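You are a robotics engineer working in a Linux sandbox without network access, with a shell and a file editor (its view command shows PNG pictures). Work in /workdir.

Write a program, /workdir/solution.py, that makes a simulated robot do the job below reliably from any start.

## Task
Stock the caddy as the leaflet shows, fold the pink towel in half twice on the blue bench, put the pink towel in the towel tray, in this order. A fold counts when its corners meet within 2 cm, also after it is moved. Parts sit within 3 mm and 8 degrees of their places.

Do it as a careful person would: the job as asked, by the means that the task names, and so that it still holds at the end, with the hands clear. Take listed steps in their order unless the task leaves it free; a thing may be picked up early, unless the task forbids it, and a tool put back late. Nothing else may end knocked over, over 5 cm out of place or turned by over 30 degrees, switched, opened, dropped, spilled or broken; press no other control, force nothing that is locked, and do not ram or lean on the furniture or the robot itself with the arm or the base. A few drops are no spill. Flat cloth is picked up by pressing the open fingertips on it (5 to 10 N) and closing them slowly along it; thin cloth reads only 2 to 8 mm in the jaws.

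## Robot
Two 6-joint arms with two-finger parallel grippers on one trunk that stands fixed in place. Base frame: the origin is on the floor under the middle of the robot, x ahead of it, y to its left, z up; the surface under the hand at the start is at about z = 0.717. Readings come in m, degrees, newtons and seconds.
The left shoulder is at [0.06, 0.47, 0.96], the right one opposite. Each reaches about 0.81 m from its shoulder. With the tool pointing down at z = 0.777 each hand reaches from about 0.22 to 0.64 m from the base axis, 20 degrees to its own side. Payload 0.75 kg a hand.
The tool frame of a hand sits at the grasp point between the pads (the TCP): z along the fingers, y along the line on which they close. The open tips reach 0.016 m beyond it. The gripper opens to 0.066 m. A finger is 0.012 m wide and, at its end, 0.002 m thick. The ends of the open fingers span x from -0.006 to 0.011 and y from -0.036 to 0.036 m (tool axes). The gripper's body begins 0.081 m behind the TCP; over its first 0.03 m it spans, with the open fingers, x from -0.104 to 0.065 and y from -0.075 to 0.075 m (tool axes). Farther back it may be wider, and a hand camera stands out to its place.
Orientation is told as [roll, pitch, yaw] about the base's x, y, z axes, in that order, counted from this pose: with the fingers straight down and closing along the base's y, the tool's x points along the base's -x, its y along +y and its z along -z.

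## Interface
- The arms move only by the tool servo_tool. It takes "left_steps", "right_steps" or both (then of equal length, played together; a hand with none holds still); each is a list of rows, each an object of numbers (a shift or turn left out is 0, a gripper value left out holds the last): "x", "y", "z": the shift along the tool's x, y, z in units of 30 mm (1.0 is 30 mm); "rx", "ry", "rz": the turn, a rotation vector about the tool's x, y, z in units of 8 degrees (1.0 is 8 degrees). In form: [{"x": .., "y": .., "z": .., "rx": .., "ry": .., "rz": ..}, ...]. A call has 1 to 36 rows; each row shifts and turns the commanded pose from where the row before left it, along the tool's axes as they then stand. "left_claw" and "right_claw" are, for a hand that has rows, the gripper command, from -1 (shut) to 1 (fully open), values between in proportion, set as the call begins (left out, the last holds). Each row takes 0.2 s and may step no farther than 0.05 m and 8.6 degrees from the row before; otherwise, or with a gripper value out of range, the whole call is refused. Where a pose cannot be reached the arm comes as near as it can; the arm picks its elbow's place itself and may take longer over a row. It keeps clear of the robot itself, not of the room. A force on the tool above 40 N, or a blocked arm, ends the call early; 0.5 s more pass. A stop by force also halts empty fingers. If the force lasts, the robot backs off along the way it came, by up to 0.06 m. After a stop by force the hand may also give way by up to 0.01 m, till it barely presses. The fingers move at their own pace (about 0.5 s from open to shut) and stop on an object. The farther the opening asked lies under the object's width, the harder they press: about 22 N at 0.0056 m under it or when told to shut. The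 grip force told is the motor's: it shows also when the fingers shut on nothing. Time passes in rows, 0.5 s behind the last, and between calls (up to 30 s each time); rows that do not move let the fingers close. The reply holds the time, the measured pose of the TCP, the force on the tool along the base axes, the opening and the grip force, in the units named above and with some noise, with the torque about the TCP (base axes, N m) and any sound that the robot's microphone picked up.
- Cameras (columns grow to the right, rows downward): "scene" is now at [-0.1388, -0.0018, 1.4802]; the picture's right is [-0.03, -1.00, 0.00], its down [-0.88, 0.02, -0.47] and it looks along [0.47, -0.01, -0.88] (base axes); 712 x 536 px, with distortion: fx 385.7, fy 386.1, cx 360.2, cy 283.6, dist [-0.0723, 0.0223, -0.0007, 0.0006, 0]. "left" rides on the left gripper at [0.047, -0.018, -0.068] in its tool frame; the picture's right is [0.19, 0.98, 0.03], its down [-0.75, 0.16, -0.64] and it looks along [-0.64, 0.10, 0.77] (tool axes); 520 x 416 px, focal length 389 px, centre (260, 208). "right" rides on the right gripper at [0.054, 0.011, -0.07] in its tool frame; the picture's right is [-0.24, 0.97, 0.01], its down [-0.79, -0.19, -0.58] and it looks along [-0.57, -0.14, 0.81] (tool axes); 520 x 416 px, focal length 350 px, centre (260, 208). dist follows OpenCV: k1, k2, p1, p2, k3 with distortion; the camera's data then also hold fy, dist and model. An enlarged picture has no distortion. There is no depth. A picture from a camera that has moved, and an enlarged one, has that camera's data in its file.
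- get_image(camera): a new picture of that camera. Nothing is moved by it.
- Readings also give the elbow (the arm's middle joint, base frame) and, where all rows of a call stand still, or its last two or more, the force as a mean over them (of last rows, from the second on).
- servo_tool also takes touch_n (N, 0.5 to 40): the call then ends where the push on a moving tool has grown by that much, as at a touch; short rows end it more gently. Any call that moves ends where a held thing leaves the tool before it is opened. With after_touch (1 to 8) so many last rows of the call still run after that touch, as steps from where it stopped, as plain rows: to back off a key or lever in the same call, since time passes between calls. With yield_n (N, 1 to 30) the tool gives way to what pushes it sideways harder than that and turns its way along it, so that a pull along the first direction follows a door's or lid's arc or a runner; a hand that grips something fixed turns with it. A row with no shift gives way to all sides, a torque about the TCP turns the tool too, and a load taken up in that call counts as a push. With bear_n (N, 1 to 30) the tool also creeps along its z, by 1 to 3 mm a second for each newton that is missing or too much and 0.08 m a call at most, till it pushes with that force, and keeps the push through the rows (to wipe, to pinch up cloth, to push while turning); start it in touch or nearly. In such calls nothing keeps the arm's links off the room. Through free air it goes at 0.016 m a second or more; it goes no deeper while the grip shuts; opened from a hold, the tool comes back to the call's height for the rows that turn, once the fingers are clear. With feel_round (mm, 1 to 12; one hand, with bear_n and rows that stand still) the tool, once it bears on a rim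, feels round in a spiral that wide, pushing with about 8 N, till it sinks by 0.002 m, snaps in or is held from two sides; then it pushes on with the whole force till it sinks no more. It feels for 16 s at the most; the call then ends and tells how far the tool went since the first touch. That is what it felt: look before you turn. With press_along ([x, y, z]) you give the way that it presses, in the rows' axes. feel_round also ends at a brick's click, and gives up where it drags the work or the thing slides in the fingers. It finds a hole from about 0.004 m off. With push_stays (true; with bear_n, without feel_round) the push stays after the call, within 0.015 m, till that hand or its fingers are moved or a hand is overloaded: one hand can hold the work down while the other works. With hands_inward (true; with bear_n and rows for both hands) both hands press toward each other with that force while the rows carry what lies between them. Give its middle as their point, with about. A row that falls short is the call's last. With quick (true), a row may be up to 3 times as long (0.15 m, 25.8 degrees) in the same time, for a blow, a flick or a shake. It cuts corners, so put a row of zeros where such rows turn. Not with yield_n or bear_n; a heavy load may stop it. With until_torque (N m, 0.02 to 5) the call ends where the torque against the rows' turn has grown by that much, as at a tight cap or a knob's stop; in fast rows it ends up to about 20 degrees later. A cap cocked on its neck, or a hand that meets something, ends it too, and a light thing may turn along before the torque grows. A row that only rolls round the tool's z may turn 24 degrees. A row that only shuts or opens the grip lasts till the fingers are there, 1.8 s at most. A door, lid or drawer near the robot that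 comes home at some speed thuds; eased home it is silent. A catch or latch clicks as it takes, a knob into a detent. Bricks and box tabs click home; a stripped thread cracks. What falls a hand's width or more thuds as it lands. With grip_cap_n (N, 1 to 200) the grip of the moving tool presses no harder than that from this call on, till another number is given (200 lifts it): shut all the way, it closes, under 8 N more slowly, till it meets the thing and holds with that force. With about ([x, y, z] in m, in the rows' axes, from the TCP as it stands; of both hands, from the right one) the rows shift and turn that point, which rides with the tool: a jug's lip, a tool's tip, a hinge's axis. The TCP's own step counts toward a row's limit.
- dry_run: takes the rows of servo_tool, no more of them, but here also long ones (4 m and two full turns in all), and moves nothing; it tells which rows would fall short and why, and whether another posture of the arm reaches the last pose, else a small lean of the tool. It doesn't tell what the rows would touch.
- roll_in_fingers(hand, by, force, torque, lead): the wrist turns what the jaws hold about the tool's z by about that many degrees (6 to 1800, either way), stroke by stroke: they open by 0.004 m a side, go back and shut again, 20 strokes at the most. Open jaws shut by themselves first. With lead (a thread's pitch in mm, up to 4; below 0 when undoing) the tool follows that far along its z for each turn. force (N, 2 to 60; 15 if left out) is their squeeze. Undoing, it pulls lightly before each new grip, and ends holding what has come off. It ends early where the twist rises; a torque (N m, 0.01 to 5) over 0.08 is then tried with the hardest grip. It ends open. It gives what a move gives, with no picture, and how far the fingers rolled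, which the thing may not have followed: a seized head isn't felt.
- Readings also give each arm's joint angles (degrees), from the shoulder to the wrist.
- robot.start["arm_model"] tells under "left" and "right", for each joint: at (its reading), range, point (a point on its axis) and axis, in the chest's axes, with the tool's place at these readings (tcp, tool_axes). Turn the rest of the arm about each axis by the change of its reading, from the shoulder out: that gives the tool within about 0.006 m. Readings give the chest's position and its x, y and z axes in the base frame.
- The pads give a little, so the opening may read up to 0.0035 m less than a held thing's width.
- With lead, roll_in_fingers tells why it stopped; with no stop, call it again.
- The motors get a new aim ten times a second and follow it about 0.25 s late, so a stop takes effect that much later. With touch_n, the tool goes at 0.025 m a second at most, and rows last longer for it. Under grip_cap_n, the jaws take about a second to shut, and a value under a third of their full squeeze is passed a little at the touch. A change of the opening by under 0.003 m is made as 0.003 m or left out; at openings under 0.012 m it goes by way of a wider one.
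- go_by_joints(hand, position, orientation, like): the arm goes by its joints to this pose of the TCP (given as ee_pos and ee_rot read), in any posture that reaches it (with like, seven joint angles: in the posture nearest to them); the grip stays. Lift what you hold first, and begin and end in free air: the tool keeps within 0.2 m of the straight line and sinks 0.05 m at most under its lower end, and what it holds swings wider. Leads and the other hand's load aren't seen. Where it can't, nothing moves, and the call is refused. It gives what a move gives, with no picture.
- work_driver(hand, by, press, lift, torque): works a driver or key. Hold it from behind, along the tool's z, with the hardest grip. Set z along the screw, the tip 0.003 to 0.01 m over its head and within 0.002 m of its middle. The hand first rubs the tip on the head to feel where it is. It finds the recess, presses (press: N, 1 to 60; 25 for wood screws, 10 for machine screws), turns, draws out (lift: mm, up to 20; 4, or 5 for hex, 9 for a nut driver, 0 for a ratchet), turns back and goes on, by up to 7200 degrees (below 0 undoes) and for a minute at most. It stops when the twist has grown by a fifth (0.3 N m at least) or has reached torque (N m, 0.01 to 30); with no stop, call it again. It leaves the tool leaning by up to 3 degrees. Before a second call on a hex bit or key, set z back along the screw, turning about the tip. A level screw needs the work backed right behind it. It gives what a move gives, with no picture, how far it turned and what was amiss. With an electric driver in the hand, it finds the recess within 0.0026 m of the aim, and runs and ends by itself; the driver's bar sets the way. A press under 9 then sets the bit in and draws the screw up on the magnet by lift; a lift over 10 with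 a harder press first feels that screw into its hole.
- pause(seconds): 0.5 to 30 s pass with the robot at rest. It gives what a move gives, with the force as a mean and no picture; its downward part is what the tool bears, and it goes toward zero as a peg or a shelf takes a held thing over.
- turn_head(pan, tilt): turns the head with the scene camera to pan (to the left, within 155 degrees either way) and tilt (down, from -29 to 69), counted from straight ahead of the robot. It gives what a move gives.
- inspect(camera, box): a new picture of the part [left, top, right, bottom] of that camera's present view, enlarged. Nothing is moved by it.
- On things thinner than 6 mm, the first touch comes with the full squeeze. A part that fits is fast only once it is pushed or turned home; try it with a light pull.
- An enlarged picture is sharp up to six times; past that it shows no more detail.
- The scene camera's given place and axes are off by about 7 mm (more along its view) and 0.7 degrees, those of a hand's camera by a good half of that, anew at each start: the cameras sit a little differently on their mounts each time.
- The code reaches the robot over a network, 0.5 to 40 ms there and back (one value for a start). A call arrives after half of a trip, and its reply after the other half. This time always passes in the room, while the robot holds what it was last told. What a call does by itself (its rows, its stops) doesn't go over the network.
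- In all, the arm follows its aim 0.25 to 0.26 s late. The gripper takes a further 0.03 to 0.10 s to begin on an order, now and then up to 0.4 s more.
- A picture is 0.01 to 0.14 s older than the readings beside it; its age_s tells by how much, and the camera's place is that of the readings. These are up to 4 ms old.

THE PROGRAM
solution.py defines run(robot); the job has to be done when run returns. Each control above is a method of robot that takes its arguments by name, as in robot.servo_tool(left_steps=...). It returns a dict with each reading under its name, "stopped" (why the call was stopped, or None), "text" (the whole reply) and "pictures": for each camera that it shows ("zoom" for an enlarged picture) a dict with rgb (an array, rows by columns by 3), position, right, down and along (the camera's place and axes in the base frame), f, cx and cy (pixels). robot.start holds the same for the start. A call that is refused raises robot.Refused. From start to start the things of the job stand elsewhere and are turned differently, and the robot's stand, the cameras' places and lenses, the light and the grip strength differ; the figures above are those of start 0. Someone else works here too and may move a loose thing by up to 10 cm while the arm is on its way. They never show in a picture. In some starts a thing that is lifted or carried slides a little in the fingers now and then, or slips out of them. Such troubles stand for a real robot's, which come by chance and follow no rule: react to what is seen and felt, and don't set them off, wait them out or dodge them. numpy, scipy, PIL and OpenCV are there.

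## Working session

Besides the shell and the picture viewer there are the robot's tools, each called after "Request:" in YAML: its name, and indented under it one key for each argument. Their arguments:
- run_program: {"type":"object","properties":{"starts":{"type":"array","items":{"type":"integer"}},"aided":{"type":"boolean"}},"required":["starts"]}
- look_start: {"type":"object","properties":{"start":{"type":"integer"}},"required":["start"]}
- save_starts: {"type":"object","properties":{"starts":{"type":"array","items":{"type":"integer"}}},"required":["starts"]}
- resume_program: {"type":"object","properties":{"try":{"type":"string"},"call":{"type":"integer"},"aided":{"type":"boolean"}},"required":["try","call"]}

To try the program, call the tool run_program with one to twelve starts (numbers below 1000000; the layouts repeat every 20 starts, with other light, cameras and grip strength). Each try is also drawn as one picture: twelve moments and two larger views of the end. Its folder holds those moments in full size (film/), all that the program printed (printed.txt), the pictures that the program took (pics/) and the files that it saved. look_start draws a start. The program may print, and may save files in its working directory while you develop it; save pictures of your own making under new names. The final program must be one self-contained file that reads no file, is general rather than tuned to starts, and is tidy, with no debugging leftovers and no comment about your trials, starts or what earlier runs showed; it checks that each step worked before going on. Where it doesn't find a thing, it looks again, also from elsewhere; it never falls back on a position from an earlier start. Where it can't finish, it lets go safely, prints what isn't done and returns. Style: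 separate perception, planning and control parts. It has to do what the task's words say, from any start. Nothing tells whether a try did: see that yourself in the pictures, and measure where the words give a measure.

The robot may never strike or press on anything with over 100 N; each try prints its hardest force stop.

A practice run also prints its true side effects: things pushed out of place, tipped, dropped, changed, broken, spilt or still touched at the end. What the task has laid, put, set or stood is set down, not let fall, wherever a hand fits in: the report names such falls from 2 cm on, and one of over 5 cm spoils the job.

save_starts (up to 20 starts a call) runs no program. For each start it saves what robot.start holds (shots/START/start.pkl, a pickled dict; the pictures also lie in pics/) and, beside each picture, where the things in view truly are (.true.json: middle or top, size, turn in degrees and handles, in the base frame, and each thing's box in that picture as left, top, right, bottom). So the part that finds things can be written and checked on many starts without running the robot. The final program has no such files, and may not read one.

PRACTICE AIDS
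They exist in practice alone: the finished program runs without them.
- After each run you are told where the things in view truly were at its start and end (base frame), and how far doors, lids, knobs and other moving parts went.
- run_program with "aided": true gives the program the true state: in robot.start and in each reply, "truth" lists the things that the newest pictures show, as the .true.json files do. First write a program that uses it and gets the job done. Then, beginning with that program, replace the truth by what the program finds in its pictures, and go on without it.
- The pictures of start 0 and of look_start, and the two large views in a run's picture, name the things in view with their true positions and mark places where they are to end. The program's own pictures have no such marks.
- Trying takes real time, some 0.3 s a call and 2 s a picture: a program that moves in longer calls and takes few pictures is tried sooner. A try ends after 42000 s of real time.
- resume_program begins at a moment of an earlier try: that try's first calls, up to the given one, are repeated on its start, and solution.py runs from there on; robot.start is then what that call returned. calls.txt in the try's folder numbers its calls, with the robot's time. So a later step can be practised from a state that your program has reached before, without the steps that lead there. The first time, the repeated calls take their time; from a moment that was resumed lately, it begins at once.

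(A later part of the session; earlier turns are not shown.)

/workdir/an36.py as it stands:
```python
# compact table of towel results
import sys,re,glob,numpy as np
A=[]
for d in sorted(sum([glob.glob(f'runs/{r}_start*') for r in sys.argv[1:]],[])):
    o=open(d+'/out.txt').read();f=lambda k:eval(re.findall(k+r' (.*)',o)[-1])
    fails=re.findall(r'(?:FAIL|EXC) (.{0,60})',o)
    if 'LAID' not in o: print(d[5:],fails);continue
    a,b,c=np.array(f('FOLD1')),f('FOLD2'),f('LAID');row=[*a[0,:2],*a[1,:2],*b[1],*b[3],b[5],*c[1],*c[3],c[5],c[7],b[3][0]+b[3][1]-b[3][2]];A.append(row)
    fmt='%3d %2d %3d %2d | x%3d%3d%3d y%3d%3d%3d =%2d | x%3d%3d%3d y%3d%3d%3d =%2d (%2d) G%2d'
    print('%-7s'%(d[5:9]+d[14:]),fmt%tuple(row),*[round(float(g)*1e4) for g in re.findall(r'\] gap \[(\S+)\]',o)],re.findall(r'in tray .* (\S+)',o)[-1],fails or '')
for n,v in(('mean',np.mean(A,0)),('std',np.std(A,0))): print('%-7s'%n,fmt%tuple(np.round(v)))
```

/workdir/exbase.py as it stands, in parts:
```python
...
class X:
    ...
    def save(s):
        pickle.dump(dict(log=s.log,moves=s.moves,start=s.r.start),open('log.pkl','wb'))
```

Request:
run_program:
  starts: [1005,1006,1007,1008,1011,1012,1016,1017,1018,1020,1022,1023]
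  aided: true

```text
start 1005: the program ran to its end; ended at 260 s after 146 calls; force stops 0; side effects: none; picture: runs/067_start1005/film.png
truly, at the start (base frame, m): mouthwash beaker middle [0.453, 0.24, 0.76], turned -85.0 degrees; polish tub middle [0.418, 0.412, 0.745], turned -119.0 degrees; brushing timer middle [0.437, 0.32, 0.759], turned 80.0 degrees; microbrush tube middle [0.391, 0.357, 0.756], turned -25.0 degrees; mixing pot middle [0.288, 0.381, 0.742], turned -98.0 degrees; mixing pot middle [0.297, 0.254, 0.742], turned -36.0 degrees; varnish bottle middle [0.339, 0.348, 0.754], turned -135.0 degrees; varnish bottle middle [0.38, 0.234, 0.754], turned -85.0 degrees; floss dispenser middle [0.309, 0.32, 0.747], turned 110.0 degrees; pink towel middle [0.499, -0.012, 0.717], its own corners [[0.331, 0.134, 0.717], [0.353, -0.168, 0.718], [0.656, -0.152, 0.717], [0.635, 0.15, 0.717]], 100% lying open; blue bench top [0.623, -0.007, 0.714], turned -85.0 degrees; towel tray top [0.6, -0.324, 0.718], turned -119.0 degrees; hygiene set-up board middle [0.452, 0.316, 0.719], turned -85.0 degrees; hygiene caddy middle [0.566, 0.325, 0.735], turned -85.0 degrees
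truly, at the end (base frame, m): mouthwash beaker middle [0.453, 0.24, 0.76], turned -85.0 degrees; brushing timer middle [0.437, 0.32, 0.759], turned 80.0 degrees; microbrush tube middle [0.391, 0.357, 0.756], turned -25.0 degrees; mixing pot middle [0.288, 0.381, 0.742], turned -98.0 degrees; mixing pot middle [0.297, 0.254, 0.742], turned -36.0 degrees; varnish bottle middle [0.339, 0.348, 0.754], turned -135.0 degrees; varnish bottle middle [0.38, 0.234, 0.754], turned -85.0 degrees; floss dispenser middle [0.309, 0.32, 0.747], turned 110.0 degrees; pink towel middle [0.601, -0.318, 0.732], its own corners [[0.597, -0.221, 0.727], [0.592, -0.222, 0.733], [0.604, -0.232, 0.739], [0.59, -0.223, 0.721]], 25% lying open; blue bench top [0.623, -0.007, 0.714], turned -85.0 degrees; towel tray top [0.6, -0.324, 0.718], turned -119.0 degrees; towel tray middle [0.6, -0.324, 0.724], turned -119.0 degrees; hygiene set-up board middle [0.452, 0.316, 0.719], turned -85.0 degrees; hygiene caddy middle [0.566, 0.325, 0.735], turned -85.0 degrees

start 1006: the program ran to its end; ended at 256 s after 145 calls; force stops 0; side effects: none; picture: runs/067_start1006/film.png
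truly, at the start (base frame, m): mouthwash beaker middle [0.455, 0.164, 0.762], turned -81.0 degrees; polish tub middle [0.43, 0.322, 0.747], turned 38.0 degrees; brushing timer middle [0.468, 0.26, 0.761], turned -66.0 degrees; microbrush tube middle [0.325, 0.316, 0.758], turned -142.0 degrees; mixing pot middle [0.271, 0.274, 0.744], turned 16.0 degrees; mixing pot middle [0.348, 0.254, 0.744], turned 83.0 degrees; varnish bottle middle [0.29, 0.2, 0.756], turned 160.0 degrees; varnish bottle middle [0.385, 0.153, 0.756], turned -81.0 degrees; floss dispenser middle [0.287, 0.234, 0.749], turned 3.0 degrees; pink towel middle [0.517, -0.073, 0.721], its own corners [[0.34, 0.06, 0.721], [0.383, -0.239, 0.722], [0.684, -0.202, 0.721], [0.642, 0.097, 0.721]], 100% lying open; blue bench top [0.641, -0.06, 0.718], turned -81.0 degrees; towel tray top [0.501, -0.406, 0.722], turned -85.0 degrees; hygiene set-up board middle [0.447, 0.25, 0.722], turned -81.0 degrees; hygiene caddy middle [0.558, 0.267, 0.738], turned -81.0 degrees
truly, at the end (base frame, m): mouthwash beaker middle [0.455, 0.164, 0.762], turned -81.0 degrees; polish tub middle [0.43, 0.322, 0.747], turned 38.0 degrees; brushing timer middle [0.468, 0.26, 0.761], turned -66.0 degrees; microbrush tube middle [0.325, 0.316, 0.758], turned -142.0 degrees; mixing pot middle [0.271, 0.274, 0.744], turned 16.0 degrees; mixing pot middle [0.348, 0.254, 0.744], turned 83.0 degrees; varnish bottle middle [0.29, 0.2, 0.756], turned 160.0 degrees; varnish bottle middle [0.385, 0.153, 0.756], turned -81.0 degrees; floss dispenser middle [0.287, 0.234, 0.749], turned 3.0 degrees; pink towel middle [0.501, -0.401, 0.735], its own corners [[0.566, -0.328, 0.731], [0.569, -0.325, 0.737], [0.572, -0.336, 0.742],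 [0.565, -0.326, 0.725]], 27% lying open; blue bench top [0.641, -0.06, 0.718], turned -81.0 degrees; towel tray top [0.501, -0.406, 0.722], turned -85.0 degrees; towel tray middle [0.501, -0.406, 0.728], turned -85.0 degrees; hygiene set-up board middle [0.447, 0.25, 0.722], turned -81.0 degrees

start 1007: the program ran to its end; ended at 256 s after 149 calls; force stops 0; side effects: none; picture: runs/067_start1007/film.png
truly, at the start (base frame, m): mouthwash beaker middle [0.442, 0.254, 0.77], turned -86.0 degrees; polish tub middle [0.337, 0.395, 0.754], turned -143.0 degrees; brushing timer middle [0.446, 0.329, 0.768], turned 151.0 degrees; microbrush tube middle [0.442, 0.459, 0.765], turned 55.0 degrees; mixing pot middle [0.274, 0.42, 0.751], turned 132.0 degrees; mixing pot middle [0.291, 0.243, 0.751], turned 178.0 degrees; varnish bottle middle [0.342, 0.342, 0.763], turned -178.0 degrees; varnish bottle middle [0.372, 0.249, 0.763], turned -86.0 degrees; floss dispenser middle [0.409, 0.392, 0.756], turned -143.0 degrees; pink towel middle [0.484, 0.011, 0.727], its own corners [[0.319, 0.158, 0.727], [0.337, -0.143, 0.728], [0.64, -0.131, 0.727], [0.622, 0.171, 0.727]], 100% lying open; blue bench top [0.608, 0.014, 0.724], turned -86.0 degrees; towel tray top [0.557, -0.295, 0.728], turned -66.0 degrees; hygiene caddy middle [0.552, 0.346, 0.745], turned -86.0 degrees; hygiene set-up board middle [0.441, 0.339, 0.728], turned -86.0 degrees; towel tray middle [0.557, -0.295, 0.734], turned -66.0 degrees
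truly, at the end (base frame, m): mouthwash beaker middle [0.442, 0.254, 0.77], turned -86.0 degrees; polish tub middle [0.337, 0.395, 0.754], turned -143.0 degrees; brushing timer middle [0.446, 0.329, 0.768], turned 151.0 degrees; microbrush tube middle [0.442, 0.459, 0.765], turned 55.0 degrees; mixing pot middle [0.274, 0.42, 0.751], turned 132.0 degrees; mixing pot middle [0.291, 0.243, 0.751], turned 178.0 degrees; varnish bottle middle [0.342, 0.342, 0.763], turned -178.0 degrees; varnish bottle middle [0.372, 0.249, 0.763], turned -86.0 degrees; floss dispenser middle [0.409, 0.392, 0.756], turned -143.0 degrees; pink towel middle [0.557, -0.294, 0.742], its own corners [[0.596, -0.21, 0.737], [0.602, -0.2, 0.741], [0.606, -0.206, 0.75], [0.589, -0.203, 0.731]], 27% lying open; blue bench top [0.608, 0.014, 0.724], turned -86.0 degrees; towel tray top [0.557, -0.295, 0.728], turned -66.0 degrees; towel tray middle [0.557, -0.295, 0.734], turned -66.0 degrees; hygiene set-up board middle [0.441, 0.339, 0.728], turned -86.0 degrees; hygiene caddy middle [0.552, 0.346, 0.745], turned -86.0 degrees

start 1008: the program ran to its end; ended at 263 s after 143 calls; force stops 0; side effects: none; picture: runs/067_start1008/film.png
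truly, at the start (base frame, m): mouthwash beaker middle [0.414, 0.343, 0.756], turned -89.0 degrees; polish tub middle [0.393, 0.482, 0.74], turned -176.0 degrees; brushing timer middle [0.433, 0.423, 0.755], turned 143.0 degrees; microbrush tube middle [0.342, 0.536, 0.752], turned -31.0 degrees; mixing pot middle [0.425, 0.545, 0.737], turned 36.0 degrees; varnish bottle middle [0.317, 0.452, 0.75], turned -98.0 degrees; varnish bottle middle [0.348, 0.342, 0.75], turned -89.0 degrees; floss dispenser middle [0.268, 0.402, 0.743], turned -108.0 degrees; pink towel middle [0.444, 0.097, 0.713], its own corners [[0.286, 0.253, 0.713], [0.289, -0.05, 0.714], [0.593, -0.052, 0.713], [0.59, 0.25, 0.713]], 100% lying open; blue bench top [0.568, 0.095, 0.71], turned -89.0 degrees; towel tray top [0.557, -0.224, 0.714], turned -74.0 degrees; hygiene set-up board middle [0.417, 0.427, 0.714], turned -89.0 degrees; hygiene caddy middle [0.521, 0.429, 0.731], turned -89.0 degrees
truly, at the end (base frame, m): mouthwash beaker middle [0.414, 0.343, 0.756], turned -89.0 degrees; polish tub middle [0.393, 0.482, 0.74], turned -176.0 degrees; brushing timer middle [0.433, 0.423, 0.755], turned 143.0 degrees; microbrush tube middle [0.342, 0.536, 0.752], turned -31.0 degrees; mixing pot middle [0.425, 0.545, 0.737], turned 36.0 degrees; mixing pot middle [0.304, 0.323, 0.737], turned -127.0 degrees; varnish bottle middle [0.317, 0.452, 0.75], turned -98.0 degrees; varnish bottle middle [0.348, 0.342, 0.75], turned -89.0 degrees; floss dispenser middle [0.268, 0.402, 0.743], turned -108.0 degrees; pink towel middle [0.56, -0.217, 0.727], its own corners [[0.612, -0.137, 0.723], [0.613, -0.128, 0.728], [0.624, -0.142, 0.734], [0.604, -0.133, 0.717]], 27% lying open; blue bench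 top [0.568, 0.095, 0.71], turned -89.0 degrees; towel tray top [0.557, -0.224, 0.714], turned -74.0 degrees; towel tray middle [0.557, -0.224, 0.721], turned -74.0 degrees; hygiene set-up board middle [0.417, 0.427, 0.714], turned -89.0 degrees; hygiene caddy middle [0.521, 0.429, 0.731], turned -89.0 degrees

start 1011: the program ran to its end; ended at 255 s after 147 calls; force stops 0; side effects: none; picture: runs/067_start1011/film.png
truly, at the start (base frame, m): mouthwash beaker middle [0.489, 0.267, 0.756], turned -99.0 degrees; polish tub middle [0.53, 0.44, 0.741], turned 136.0 degrees; brushing timer middle [0.468, 0.371, 0.755], turned -67.0 degrees; microbrush tube middle [0.477, 0.468, 0.752], turned 24.0 degrees; mixing pot middle [0.383, 0.471, 0.738], turned -112.0 degrees; varnish bottle middle [0.423, 0.375, 0.75], turned -24.0 degrees; varnish bottle middle [0.424, 0.277, 0.75], turned -99.0 degrees; floss dispenser middle [0.375, 0.384, 0.743], turned -85.0 degrees; pink towel middle [0.477, 0.018, 0.714], its own corners [[0.348, 0.198, 0.714], [0.3, -0.1, 0.716], [0.599, -0.154, 0.714], [0.647, 0.145, 0.714]], 100% lying open; blue bench top [0.599, -0.005, 0.712], turned -99.0 degrees; towel tray top [0.449, -0.337, 0.716], turned -100.0 degrees; hygiene set-up board middle [0.506, 0.348, 0.716], turned -99.0 degrees; hygiene caddy middle [0.61, 0.332, 0.732], turned -99.0 degrees
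truly, at the end (base frame, m): mouthwash beaker middle [0.489, 0.267, 0.756], turned -99.0 degrees; polish tub middle [0.53, 0.44, 0.741], turned 136.0 degrees; brushing timer middle [0.468, 0.371, 0.755], turned -67.0 degrees; microbrush tube middle [0.477, 0.468, 0.752], turned 24.0 degrees; mixing pot middle [0.383, 0.471, 0.738], turned -112.0 degrees; mixing pot middle [0.363, 0.281, 0.738], turned -83.0 degrees; varnish bottle middle [0.423, 0.375, 0.75], turned -24.0 degrees; varnish bottle middle [0.424, 0.277, 0.75], turned -99.0 degrees; floss dispenser middle [0.375, 0.384, 0.743], turned -85.0 degrees; pink towel middle [0.442, -0.336, 0.731], its own corners [[0.517, -0.292, 0.724], [0.509, -0.276, 0.726], [0.519, -0.284, 0.735], [0.513, -0.286, 0.718]], 23% lying open; blue bench top [0.599, -0.005, 0.712], turned -99.0 degrees; towel tray top [0.449, -0.337, 0.716], turned -100.0 degrees; towel tray middle [0.449, -0.337, 0.722], turned -100.0 degrees; hygiene set-up board middle [0.506, 0.348, 0.716], turned -99.0 degrees

start 1012: the program ran to its end; ended at 262 s after 145 calls; force stops 0; side effects: none; picture: runs/067_start1012/film.png
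truly, at the start (base frame, m): mouthwash beaker middle [0.45, 0.199, 0.756], turned -89.0 degrees; polish tub middle [0.441, 0.383, 0.74], turned 134.0 degrees; brushing timer middle [0.407, 0.274, 0.755], turned 62.0 degrees; microbrush tube middle [0.35, 0.375, 0.752], turned -81.0 degrees; mixing pot middle [0.297, 0.303, 0.737], turned 12.0 degrees; mixing pot middle [0.335, 0.212, 0.737], turned -79.0 degrees; varnish bottle middle [0.349, 0.298, 0.75], turned -125.0 degrees; varnish bottle middle [0.383, 0.198, 0.75], turned -89.0 degrees; floss dispenser middle [0.459, 0.295, 0.742], turned -85.0 degrees; pink towel middle [0.482, -0.05, 0.713], its own corners [[0.323, 0.104, 0.713], [0.329, -0.198, 0.714], [0.632, -0.199, 0.713], [0.627, 0.104, 0.713]], 100% lying open; blue bench top [0.607, -0.052, 0.71], turned -89.0 degrees; towel tray top [0.501, -0.331, 0.714], turned -90.0 degrees; hygiene set-up board middle [0.453, 0.279, 0.714], turned -89.0 degrees; hygiene caddy middle [0.559, 0.282, 0.731], turned -89.0 degrees
truly, at the end (base frame, m): mouthwash beaker middle [0.45, 0.199, 0.756], turned -89.0 degrees; polish tub middle [0.441, 0.383, 0.74], turned 134.0 degrees; brushing timer middle [0.407, 0.274, 0.755], turned 62.0 degrees; microbrush tube middle [0.35, 0.375, 0.752], turned -81.0 degrees; mixing pot middle [0.297, 0.303, 0.737], turned 12.0 degrees; mixing pot middle [0.335, 0.212, 0.737], turned -79.0 degrees; varnish bottle middle [0.349, 0.298, 0.75], turned -125.0 degrees; varnish bottle middle [0.383, 0.198, 0.75], turned -89.0 degrees; floss dispenser middle [0.459, 0.295, 0.742], turned -85.0 degrees; pink towel middle [0.501, -0.32, 0.726], its own corners [[0.565, -0.243, 0.723], [0.572, -0.247, 0.727], [0.572, -0.286,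 0.733], [0.568, -0.249, 0.717]], 26% lying open; blue bench top [0.607, -0.052, 0.71], turned -89.0 degrees; towel tray top [0.501, -0.331, 0.714], turned -90.0 degrees; towel tray middle [0.501, -0.331, 0.721], turned -90.0 degrees; hygiene set-up board middle [0.453, 0.279, 0.714], turned -89.0 degrees; hygiene caddy middle [0.559, 0.282, 0.731], turned -89.0 degrees

start 1016: the program ran to its end; ended at 261 s after 149 calls; force stops 0; side effects: none; picture: runs/067_start1016/film.png
truly, at the start (base frame, m): mouthwash beaker middle [0.447, 0.243, 0.767], turned -92.0 degrees; polish tub middle [0.456, 0.429, 0.751], turned -87.0 degrees; brushing timer middle [0.401, 0.336, 0.765], turned 27.0 degrees; microbrush tube middle [0.4, 0.417, 0.762], turned -144.0 degrees; mixing pot middle [0.308, 0.429, 0.748], turned 29.0 degrees; mixing pot middle [0.318, 0.263, 0.748], turned -139.0 degrees; varnish bottle middle [0.354, 0.423, 0.76], turned -133.0 degrees; varnish bottle middle [0.356, 0.37, 0.76], turned 160.0 degrees; floss dispenser middle [0.303, 0.337, 0.753], turned 98.0 degrees; pink towel middle [0.463, -0.003, 0.725], its own corners [[0.314, 0.162, 0.725], [0.299, -0.14, 0.726], [0.602, -0.161, 0.725], [0.617, 0.141, 0.725]], 100% lying open; blue bench top [0.587, -0.013, 0.722], turned -92.0 degrees; towel tray top [0.434, -0.321, 0.726], turned -132.0 degrees; hygiene set-up board middle [0.456, 0.328, 0.726], turned -92.0 degrees; hygiene caddy middle [0.575, 0.323, 0.742], turned -92.0 degrees
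truly, at the end (base frame, m): mouthwash beaker middle [0.447, 0.243, 0.767], turned -92.0 degrees; polish tub middle [0.456, 0.429, 0.751], turned -87.0 degrees; brushing timer middle [0.401, 0.336, 0.765], turned 27.0 degrees; microbrush tube middle [0.4, 0.417, 0.762], turned -144.0 degrees; mixing pot middle [0.308, 0.429, 0.748], turned 29.0 degrees; mixing pot middle [0.318, 0.263, 0.748], turned -139.0 degrees; varnish bottle middle [0.354, 0.423, 0.76], turned -133.0 degrees; varnish bottle middle [0.356, 0.37, 0.76], turned 160.0 degrees; floss dispenser middle [0.303, 0.337, 0.753], turned 98.0 degrees; pink towel middle [0.436, -0.314, 0.738], its own corners [[0.437, -0.216, 0.735], [0.451, -0.221, 0.74], [0.455, -0.219, 0.746], [0.437, -0.213, 0.729]], 27% lying open; blue bench top [0.587, -0.013, 0.722], turned -92.0 degrees; towel tray top [0.434, -0.321, 0.726], turned -132.0 degrees; towel tray middle [0.434, -0.321, 0.732], turned -132.0 degrees; hygiene set-up board middle [0.456, 0.328, 0.726], turned -92.0 degrees; caddy leaflet middle [0.743, -0.106, 0.862], turned -93.0 degrees; hygiene caddy middle [0.575, 0.323, 0.742], turned -92.0 degrees

start 1017: the program ran to its end; ended at 265 s after 146 calls; force stops 0; side effects: none; picture: runs/067_start1017/film.png
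truly, at the start (base frame, m): mouthwash beaker middle [0.453, 0.275, 0.764], turned -91.0 degrees; polish tub middle [0.444, 0.45, 0.749], turned -71.0 degrees; brushing timer middle [0.454, 0.393, 0.763], turned -136.0 degrees; microbrush tube middle [0.331, 0.305, 0.76], turned 155.0 degrees; mixing pot middle [0.299, 0.429, 0.746], turned 151.0 degrees; mixing pot middle [0.314, 0.346, 0.746], turned -38.0 degrees; varnish bottle middle [0.382, 0.392, 0.758], turned 13.0 degrees; varnish bottle middle [0.435, 0.355, 0.758], turned 16.0 degrees; floss dispenser middle [0.318, 0.395, 0.751], turned 21.0 degrees; pink towel middle [0.474, 0.028, 0.723], its own corners [[0.322, 0.189, 0.723], [0.315, -0.113, 0.725], [0.618, -0.126, 0.723], [0.625, 0.176, 0.723]], 100% lying open; blue bench top [0.599, 0.021, 0.72], turned -91.0 degrees; towel tray top [0.511, -0.298, 0.724], turned -105.0 degrees; hygiene set-up board middle [0.459, 0.359, 0.724], turned -91.0 degrees; hygiene caddy middle [0.564, 0.357, 0.74], turned -91.0 degrees
truly, at the end (base frame, m): mouthwash beaker middle [0.453, 0.275, 0.764], turned -91.0 degrees; polish tub middle [0.444, 0.45, 0.749], turned -71.0 degrees; brushing timer middle [0.454, 0.393, 0.763], turned -136.0 degrees; microbrush tube middle [0.331, 0.305, 0.76], turned 155.0 degrees; mixing pot middle [0.299, 0.429, 0.746], turned 151.0 degrees; mixing pot middle [0.314, 0.346, 0.746], turned -38.0 degrees; varnish bottle middle [0.382, 0.392, 0.758], turned 13.0 degrees; varnish bottle middle [0.435, 0.355, 0.758], turned 16.0 degrees; floss dispenser middle [0.318, 0.395, 0.751], turned 21.0 degrees; pink towel middle [0.518, -0.299, 0.737], its own corners [[0.612, -0.26, 0.733], [0.604, -0.272, 0.739], [0.61, -0.275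, 0.744], [0.61, -0.262, 0.727]], 26% lying open; blue bench top [0.599, 0.021, 0.72], turned -91.0 degrees; towel tray top [0.511, -0.298, 0.724], turned -105.0 degrees; towel tray middle [0.511, -0.298, 0.73], turned -105.0 degrees; hygiene set-up board middle [0.459, 0.359, 0.724], turned -91.0 degrees; hygiene caddy middle [0.564, 0.357, 0.74], turned -91.0 degrees; caddy leaflet middle [0.786, -0.072, 0.854], turned -96.0 degrees

start 1018: the program ran to its end; ended at 254 s after 149 calls; force stops 0; side effects: none; picture: runs/067_start1018/film.png
truly, at the start (base frame, m): mouthwash beaker middle [0.498, 0.259, 0.757], turned -96.0 degrees; polish tub middle [0.508, 0.4, 0.743], turned 95.0 degrees; brushing timer middle [0.521, 0.332, 0.756], turned 154.0 degrees; microbrush tube middle [0.403, 0.347, 0.754], turned 105.0 degrees; mixing pot middle [0.38, 0.434, 0.74], turned 142.0 degrees; mixing pot middle [0.34, 0.307, 0.74], turned 101.0 degrees; varnish bottle middle [0.456, 0.41, 0.752], turned 54.0 degrees; varnish bottle middle [0.423, 0.268, 0.752], turned -96.0 degrees; floss dispenser middle [0.345, 0.367, 0.745], turned 125.0 degrees; pink towel middle [0.496, 0.004, 0.718], its own corners [[0.359, 0.179, 0.718], [0.323, -0.122, 0.719], [0.624, -0.163, 0.718], [0.66, 0.137, 0.718]], 100% lying open; blue bench top [0.619, -0.014, 0.715], turned -96.0 degrees; towel tray top [0.465, -0.328, 0.72], turned -84.0 degrees; hygiene set-up board middle [0.511, 0.335, 0.719], turned -96.0 degrees; hygiene caddy middle [0.628, 0.322, 0.735], turned -96.0 degrees; towel tray middle [0.465, -0.328, 0.726], turned -84.0 degrees
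truly, at the end (base frame, m): mouthwash beaker middle [0.498, 0.259, 0.757], turned -96.0 degrees; polish tub middle [0.508, 0.4, 0.743], turned 95.0 degrees; brushing timer middle [0.521, 0.332, 0.756], turned 154.0 degrees; microbrush tube middle [0.403, 0.347, 0.754], turned 105.0 degrees; mixing pot middle [0.38, 0.434, 0.74], turned 142.0 degrees; mixing pot middle [0.34, 0.307, 0.74], turned 101.0 degrees; varnish bottle middle [0.456, 0.41, 0.752], turned 54.0 degrees; varnish bottle middle [0.423, 0.268, 0.752], turned -96.0 degrees; floss dispenser middle [0.345, 0.367, 0.745], turned 125.0 degrees; pink towel middle [0.468, -0.324, 0.732], its own corners [[0.534, -0.255, 0.728], [0.538, -0.257, 0.734], [0.542, -0.263, 0.739], [0.534, -0.252, 0.722]], 25% lying open; blue bench top [0.619, -0.014, 0.715], turned -96.0 degrees; towel tray top [0.465, -0.328, 0.72], turned -84.0 degrees; towel tray middle [0.465, -0.328, 0.726], turned -84.0 degrees; hygiene set-up board middle [0.511, 0.335, 0.719], turned -96.0 degrees

start 1020: the program ran to its end; ended at 261 s after 148 calls; force stops 0; side effects: none; picture: runs/067_start1020/film.png
truly, at the start (base frame, m): mouthwash beaker middle [0.434, 0.26, 0.76], turned -88.0 degrees; polish tub middle [0.4, 0.427, 0.746], turned 99.0 degrees; brushing timer middle [0.434, 0.386, 0.76], turned 143.0 degrees; microbrush tube middle [0.345, 0.469, 0.757], turned -87.0 degrees; mixing pot middle [0.302, 0.408, 0.743], turned -8.0 degrees; mixing pot middle [0.276, 0.317, 0.743], turned 96.0 degrees; varnish bottle middle [0.354, 0.378, 0.755], turned -130.0 degrees; varnish bottle middle [0.366, 0.258, 0.755], turned -88.0 degrees; floss dispenser middle [0.32, 0.334, 0.748], turned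 26.0 degrees; pink towel middle [0.467, 0.018, 0.72], its own corners [[0.307, 0.171, 0.72], [0.315, -0.131, 0.721], [0.619, -0.129, 0.72], [0.611, 0.174, 0.72]], 100% lying open; blue bench top [0.592, 0.018, 0.717], turned -88.0 degrees; towel tray top [0.433, -0.288, 0.721], turned -81.0 degrees; hygiene set-up board middle [0.435, 0.347, 0.721], turned -88.0 degrees; hygiene caddy middle [0.541, 0.351, 0.737], turned -88.0 degrees; towel tray middle [0.433, -0.288, 0.728], turned -81.0 degrees
truly, at the end (base frame, m): mouthwash beaker middle [0.434, 0.26, 0.76], turned -88.0 degrees; polish tub middle [0.4, 0.427, 0.746], turned 99.0 degrees; brushing timer middle [0.434, 0.386, 0.76], turned 143.0 degrees; microbrush tube middle [0.345, 0.469, 0.757], turned -87.0 degrees; mixing pot middle [0.302, 0.408, 0.743], turned -8.0 degrees; mixing pot middle [0.276, 0.317, 0.743], turned 96.0 degrees; varnish bottle middle [0.354, 0.378, 0.755], turned -130.0 degrees; varnish bottle middle [0.366, 0.258, 0.755], turned -88.0 degrees; floss dispenser middle [0.32, 0.334, 0.748], turned 26.0 degrees; pink towel middle [0.439, -0.288, 0.734], its own corners [[0.5, -0.214, 0.73], [0.507, -0.214, 0.735], [0.512, -0.225, 0.74], [0.499, -0.212, 0.724]], 27% lying open; blue bench top [0.592, 0.018, 0.717], turned -88.0 degrees; towel tray top [0.433, -0.288, 0.721], turned -81.0 degrees; towel tray middle [0.433, -0.288, 0.728], turned -81.0 degrees; hygiene set-up board middle [0.435, 0.347, 0.721], turned -88.0 degrees; hygiene caddy middle [0.541, 0.351, 0.737], turned -88.0 degrees

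start 1022: the program ran to its end; ended at 285 s after 168 calls; force stops 0; side effects: none; picture: runs/067_start1022/film.png
truly, at the start (base frame, m): mouthwash beaker middle [0.462, 0.171, 0.756], turned -81.0 degrees; polish tub middle [0.42, 0.311, 0.741], turned -125.0 degrees; brushing timer middle [0.359, 0.335, 0.755], turned -26.0 degrees; microbrush tube middle [0.331, 0.201, 0.752], turned 96.0 degrees; mixing pot middle [0.278, 0.26, 0.738], turned 50.0 degrees; mixing pot middle [0.325, 0.126, 0.738], turned -14.0 degrees; varnish bottle middle [0.403, 0.24, 0.75], turned 178.0 degrees; varnish bottle middle [0.442, 0.253, 0.75], turned -169.0 degrees; floss dispenser middle [0.273, 0.335, 0.743], turned 2.0 degrees; pink towel middle [0.527, -0.074, 0.714], its own corners [[0.349, 0.058, 0.714], [0.394, -0.241, 0.715], [0.694, -0.202, 0.714], [0.65, 0.097, 0.714]], 100% lying open; blue bench top [0.651, -0.059, 0.712], turned -81.0 degrees; towel tray top [0.549, -0.36, 0.716], turned -98.0 degrees; hygiene set-up board middle [0.455, 0.249, 0.716], turned -81.0 degrees; hygiene caddy middle [0.573, 0.267, 0.732], turned -81.0 degrees
truly, at the end (base frame, m): mouthwash beaker middle [0.462, 0.171, 0.756], turned -81.0 degrees; polish tub middle [0.42, 0.311, 0.741], turned -125.0 degrees; brushing timer middle [0.359, 0.335, 0.755], turned -26.0 degrees; microbrush tube middle [0.331, 0.201, 0.752], turned 96.0 degrees; mixing pot middle [0.278, 0.26, 0.738], turned 50.0 degrees; mixing pot middle [0.325, 0.126, 0.738], turned -14.0 degrees; varnish bottle middle [0.403, 0.24, 0.75], turned 178.0 degrees; varnish bottle middle [0.442, 0.253, 0.75], turned -169.0 degrees; floss dispenser middle [0.273, 0.335, 0.743],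 turned 2.0 degrees; pink towel middle [0.55, -0.368, 0.728], its own corners [[0.624, -0.306, 0.724], [0.62, -0.309, 0.73], [0.622, -0.311, 0.735], [0.622, -0.3, 0.718]], 26% lying open; blue bench top [0.651, -0.059, 0.712], turned -81.0 degrees; towel tray top [0.549, -0.369, 0.716], turned -83.0 degrees; towel tray middle [0.549, -0.369, 0.722], turned -83.0 degrees; hygiene set-up board middle [0.455, 0.249, 0.716], turned -81.0 degrees

start 1023: the program ran to its end; ended at 267 s after 150 calls; force stops 0; side effects: none; picture: runs/067_start1023/film.png
truly, at the start (base frame, m): mouthwash beaker middle [0.449, 0.209, 0.762], turned -92.0 degrees; polish tub middle [0.454, 0.369, 0.746], turned -102.0 degrees; brushing timer middle [0.441, 0.284, 0.761], turned -85.0 degrees; microbrush tube middle [0.307, 0.36, 0.758], turned -91.0 degrees; mixing pot middle [0.312, 0.407, 0.743], turned 78.0 degrees; mixing pot middle [0.326, 0.27, 0.743], turned -132.0 degrees; varnish bottle middle [0.36, 0.401, 0.756], turned 126.0 degrees; varnish bottle middle [0.383, 0.212, 0.756], turned -92.0 degrees; floss dispenser middle [0.35, 0.34, 0.748], turned 95.0 degrees; pink towel middle [0.464, -0.04, 0.719], its own corners [[0.316, 0.125, 0.719], [0.301, -0.177, 0.72], [0.604, -0.198, 0.719], [0.619, 0.104, 0.719]], 100% lying open; blue bench top [0.588, -0.05, 0.716], turned -92.0 degrees; towel tray top [0.455, -0.35, 0.72], turned -104.0 degrees; hygiene set-up board middle [0.457, 0.291, 0.72], turned -92.0 degrees; hygiene caddy middle [0.563, 0.286, 0.737], turned -92.0 degrees; towel tray middle [0.455, -0.35, 0.727], turned -104.0 degrees; caddy leaflet middle [0.765, -0.151, 0.849], turned -83.0 degrees
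truly, at the end (base frame, m): mouthwash beaker middle [0.449, 0.209, 0.762], turned -92.0 degrees; polish tub middle [0.454, 0.369, 0.746], turned -102.0 degrees; brushing timer middle [0.441, 0.284, 0.761], turned -85.0 degrees; microbrush tube middle [0.307, 0.36, 0.758], turned -91.0 degrees; mixing pot middle [0.312, 0.407, 0.743], turned 78.0 degrees; mixing pot middle [0.326, 0.27, 0.743], turned -132.0 degrees; varnish bottle middle [0.36, 0.401, 0.756], turned 126.0 degrees; varnish bottle middle [0.383, 0.212, 0.756], turned -92.0 degrees; floss dispenser middle [0.35, 0.34, 0.748], turned 95.0 degrees; pink towel middle [0.451, -0.344, 0.734], its own corners [[0.521, -0.279, 0.729], [0.528, -0.273, 0.734], [0.532, -0.29, 0.742], [0.523, -0.281, 0.723]], 26% lying open; blue bench top [0.588, -0.05, 0.716], turned -92.0 degrees; towel tray top [0.455, -0.35, 0.72], turned -104.0 degrees; towel tray middle [0.455, -0.35, 0.727], turned -104.0 degrees; hygiene set-up board middle [0.457, 0.291, 0.72], turned -92.0 degrees
```

```bash
cd /workdir; python3 an36.py 067; grep -v survey runs/067_start1012/out.txt | tail -20 | cut -c1-220
```

```text
067_1005   4 -2  -5 19 | x  3 -3 -3 y -1 -3-24 =24 | x  5  2 -1 y -5 -1-17 =17 (25) G20 68 91 -32 
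067_1006  -7  0  -2 14 | x  0  1  3 y -1  4 -8 =12 | x  1  4  6 y -2  1-11 =12 (21) G11 68 85 -34 
067_1007  -7  1  -1 13 | x  0  7  9 y  0  2-10 =13 | x  4 13 14 y -9 -2-10 =17 (26) G12 113 101 -26 
067_1008  -3  2  -3 14 | x  2  5 10 y  2  9 -8 =18 | x  7 10 18 y -5  3-12 =22 (28) G19 62 89 -25 
067_1011   4  0  -8 22 | x  4 -5  5 y  1  5 -1 =12 | x  5 -6  6 y -5  9  3 =18 (18) G 7 61 93 -30 
067_1012  -4  5  -2 17 | x -4 -1-10 y  9  0-41 =50 | x -3  4  4 y  6  2-37 =44 (45) G50 68 87 -24 
067_1016  -4  5  -2 20 | x -4  1  5 y  5 -9-10 =17 | x -2  3  8 y -2-16-17 =19 (25) G 6 59 86 -13 
067_1017  -4  9  -1 20 | x  2 -2  2 y  9 -4 -6 =15 | x  1 -3  3 y  2-11-13 =15 (21) G11 67 91 -15 
067_1018   0  1   2 20 | x -1  0  1 y  2 -1 -8 =10 | x  0  3  7 y -3 -5-12 =14 (22) G 9 61 87 -20 
067_1020  -3  4  -2 18 | x  1  6 12 y  2  1-11 =17 | x  1  8 11 y -2 -3-15 =18 (24) G14 68 88 -16 
067_1022  -5 -1  -1 18 | x  1 -4 -3 y -1 -5 -8 = 8 | x  1 -3 -1 y -6 -9-11 =11 (20) G 2 60 90 -31 
067_1023  -6  5  -1 14 | x  0  5  8 y  4  8 -7 =15 | x -2  3 11 y  1  9 -7 =17 (23) G19 65 92 -24 
mean     -3  2  -2 17 | x  0  1  3 y  3  1-12 =18 | x  2  3  7 y -2 -2-13 =19 (25) G15
std       4  3   2  3 | x  2  4  6 y  3  5 10 =11 | x  3  5  5 y  4  7  9 = 8 ( 7) G12
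[70 123s] press [(9.4, [1, 1, 0]), (8.4, [-1, 0, -1])]
[74 134s] closed [(9.8, [2, 2, 0]), (5.9, [3, 2, -2])]
[75 136s] gap [0.0043, 0.004]
[79 141s] far 3 None [-2, -2, -2]
[79 141s] far 0 -0.004495 [-2, -1, -2]
[84 153s] FOLD1 [[-4, 5, 10], [-2, 17, 8]]
[91 167s] edge 0 [-71, -3, -2]
[95 173s] press [(9.7, [-2, -2, -2])]
[98 177s] !! stopped in row 2 (right hand): the held thing left the tool; the commanded pose is now the measured one {}
[99 182s] closed [(3.7, [3, 13, 0])]
[100 184s] gap [0.0068]
[104 193s] end [-2, 6] [3, 0] [81, 140, 2]
[112 206s] FOLD2 ('x', [-4, -1, -10], 'y', [9, 0, -41], 'xy', 50, '3d', 51)
[125 229s] edge -3 [-60, -116, -19]
[129 235s] press [(9.5, [0, 0, -1])]
[133 239s] closed [(13.3, [11, 19, 2])]
[134 241s] gap [0.0087]
[141 256s] LAID ('x', [-3, 4, 4], 'y', [6, 2, -37], 'xy', 44, '3d', 45)
[145 262s] in tray [-5, 7, -3] -24
[145 262s] wall 527.3 cpu 20.98
```

```bash
cd /workdir && ls runs/067_start1012/ runs/067_start1012/pics | tail -70 | tr '\n' ' '; sed -n 88,120p runs/067_start1012/calls.txt | cut -c1-160; ls *.py *.sh | tr '\n' ' '
```

```text
031_left.json 031_left.png 034_left.json 034_left.png 036_left.json 036_left.png 039_left.json 039_left.png 041_left.json 041_left.png 044_left.json 044_left.png 046_left.json 046_left.png 049_left.json 049_left.png 053_right.json 053_right.png 055_right.json 055_right.png 058_right.json 058_right.png 060_right.json 060_right.png 063_right.json 063_right.png 065_right.json 065_right.png 068_right.json 068_right.png 070_right.json 070_right.png 073_right.json 073_right.png 075_right.json 075_right.png 078_right.json 078_right.png 080_left.json 080_left.png 081_right.json 081_right.png 096_left.json 096_left.png 097_right.json 097_right.png 107_right.json 107_right.png 110_right.json 110_right.png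 112_right.json 112_right.png 128_left.json 128_left.png 140_right.json 140_right.png 143_right.json 143_right.png 145_right.json 145_right.png 147_right.json 147_right.png 149_right.json 149_right.png 152_right.json 152_right.png 172_right.json 172_right.png 174_right.json 174_right.png 88 163.1 s servo_tool
89 163.1 s get_image
90 167.2 s servo_tool
91 167.3 s get_image
92 168.9 s servo_tool
93 170.2 s servo_tool
94 171.6 s servo_tool
95 173.0 s servo_tool
96 173.9 s servo_tool
97 175.1 s servo_tool
98 176.7 s servo_tool
99 182.4 s servo_tool
100 184.0 s servo_tool
101 186.3 s servo_tool
102 188.7 s servo_tool
103 192.7 s servo_tool
104 192.7 s get_image
105 194.6 s servo_tool
106 196.6 s servo_tool
107 198.3 s servo_tool
108 199.9 s servo_tool
109 200.9 s servo_tool
110 201.8 s servo_tool
111 202.9 s servo_tool
112 206.2 s servo_tool
113 209.6 s servo_tool
114 212.4 s servo_tool
115 212.4 s get_image
116 215.1 s servo_tool
117 215.1 s get_image
118 219.2 s servo_tool
119 219.2 s get_image
120 222.9 s servo_tool
allpics.py an1.py an10.py an13.py an14.py an15.py an16.py an17.py an18.py an19.py an2.py an20.py an21.py an22.py an23.py an24.py an25.py an26.py an27.py an28.py an29.py an3.py an30.py an31.py an32.py an33.py an34.py an35.py an36.py an37.py an38.py an39.py an4.py an40.py an41.py an42.py an43.py an44.py an45.py an46.py an47.py an48.py an5.py an6.py an7.py an8.py an9.py build.sh cache.py calls.py chk_tray.py dev.py devhook.py ed.py ex1.py ex10.py ex11.py ex12.py ex13.py ex14.py ex15.py ex16.py ex17.py ex18.py ex19.py ex2.py ex3.py ex4.py ex5.py ex6.py ex7.py ex8.py ex9.py exbase.py exc.py exf1.py exf2.py lib.py mkf2.py mkfinal.py mkres.py mkres3.py mont.py pics.py plot.py replay.py ringdev.py run_main.py solution.py st.sh tl.py tw.sh var.py zooms.py 
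```

```bash
cd /workdir && python3 - <<'EOF'
from PIL import Image
import glob
rows=[]
for s in (1012,1005,1008):
    f=sorted(glob.glob(f'runs/067_start{s}/pics/*.png'))
    i=max(k for k,x in enumerate(f) if 'left' in x)
    rows.append([Image.open(x).convert('RGB') for x in f[i:i+3]])
W=Image.new('RGB',(1560,416*3))
for r,row in enumerate(rows):
    for c,im in enumerate(row): W.paste(im,(520*c,416*r))
W.save('/tmp/m.png')
EOF
```

```text
(no output)
```

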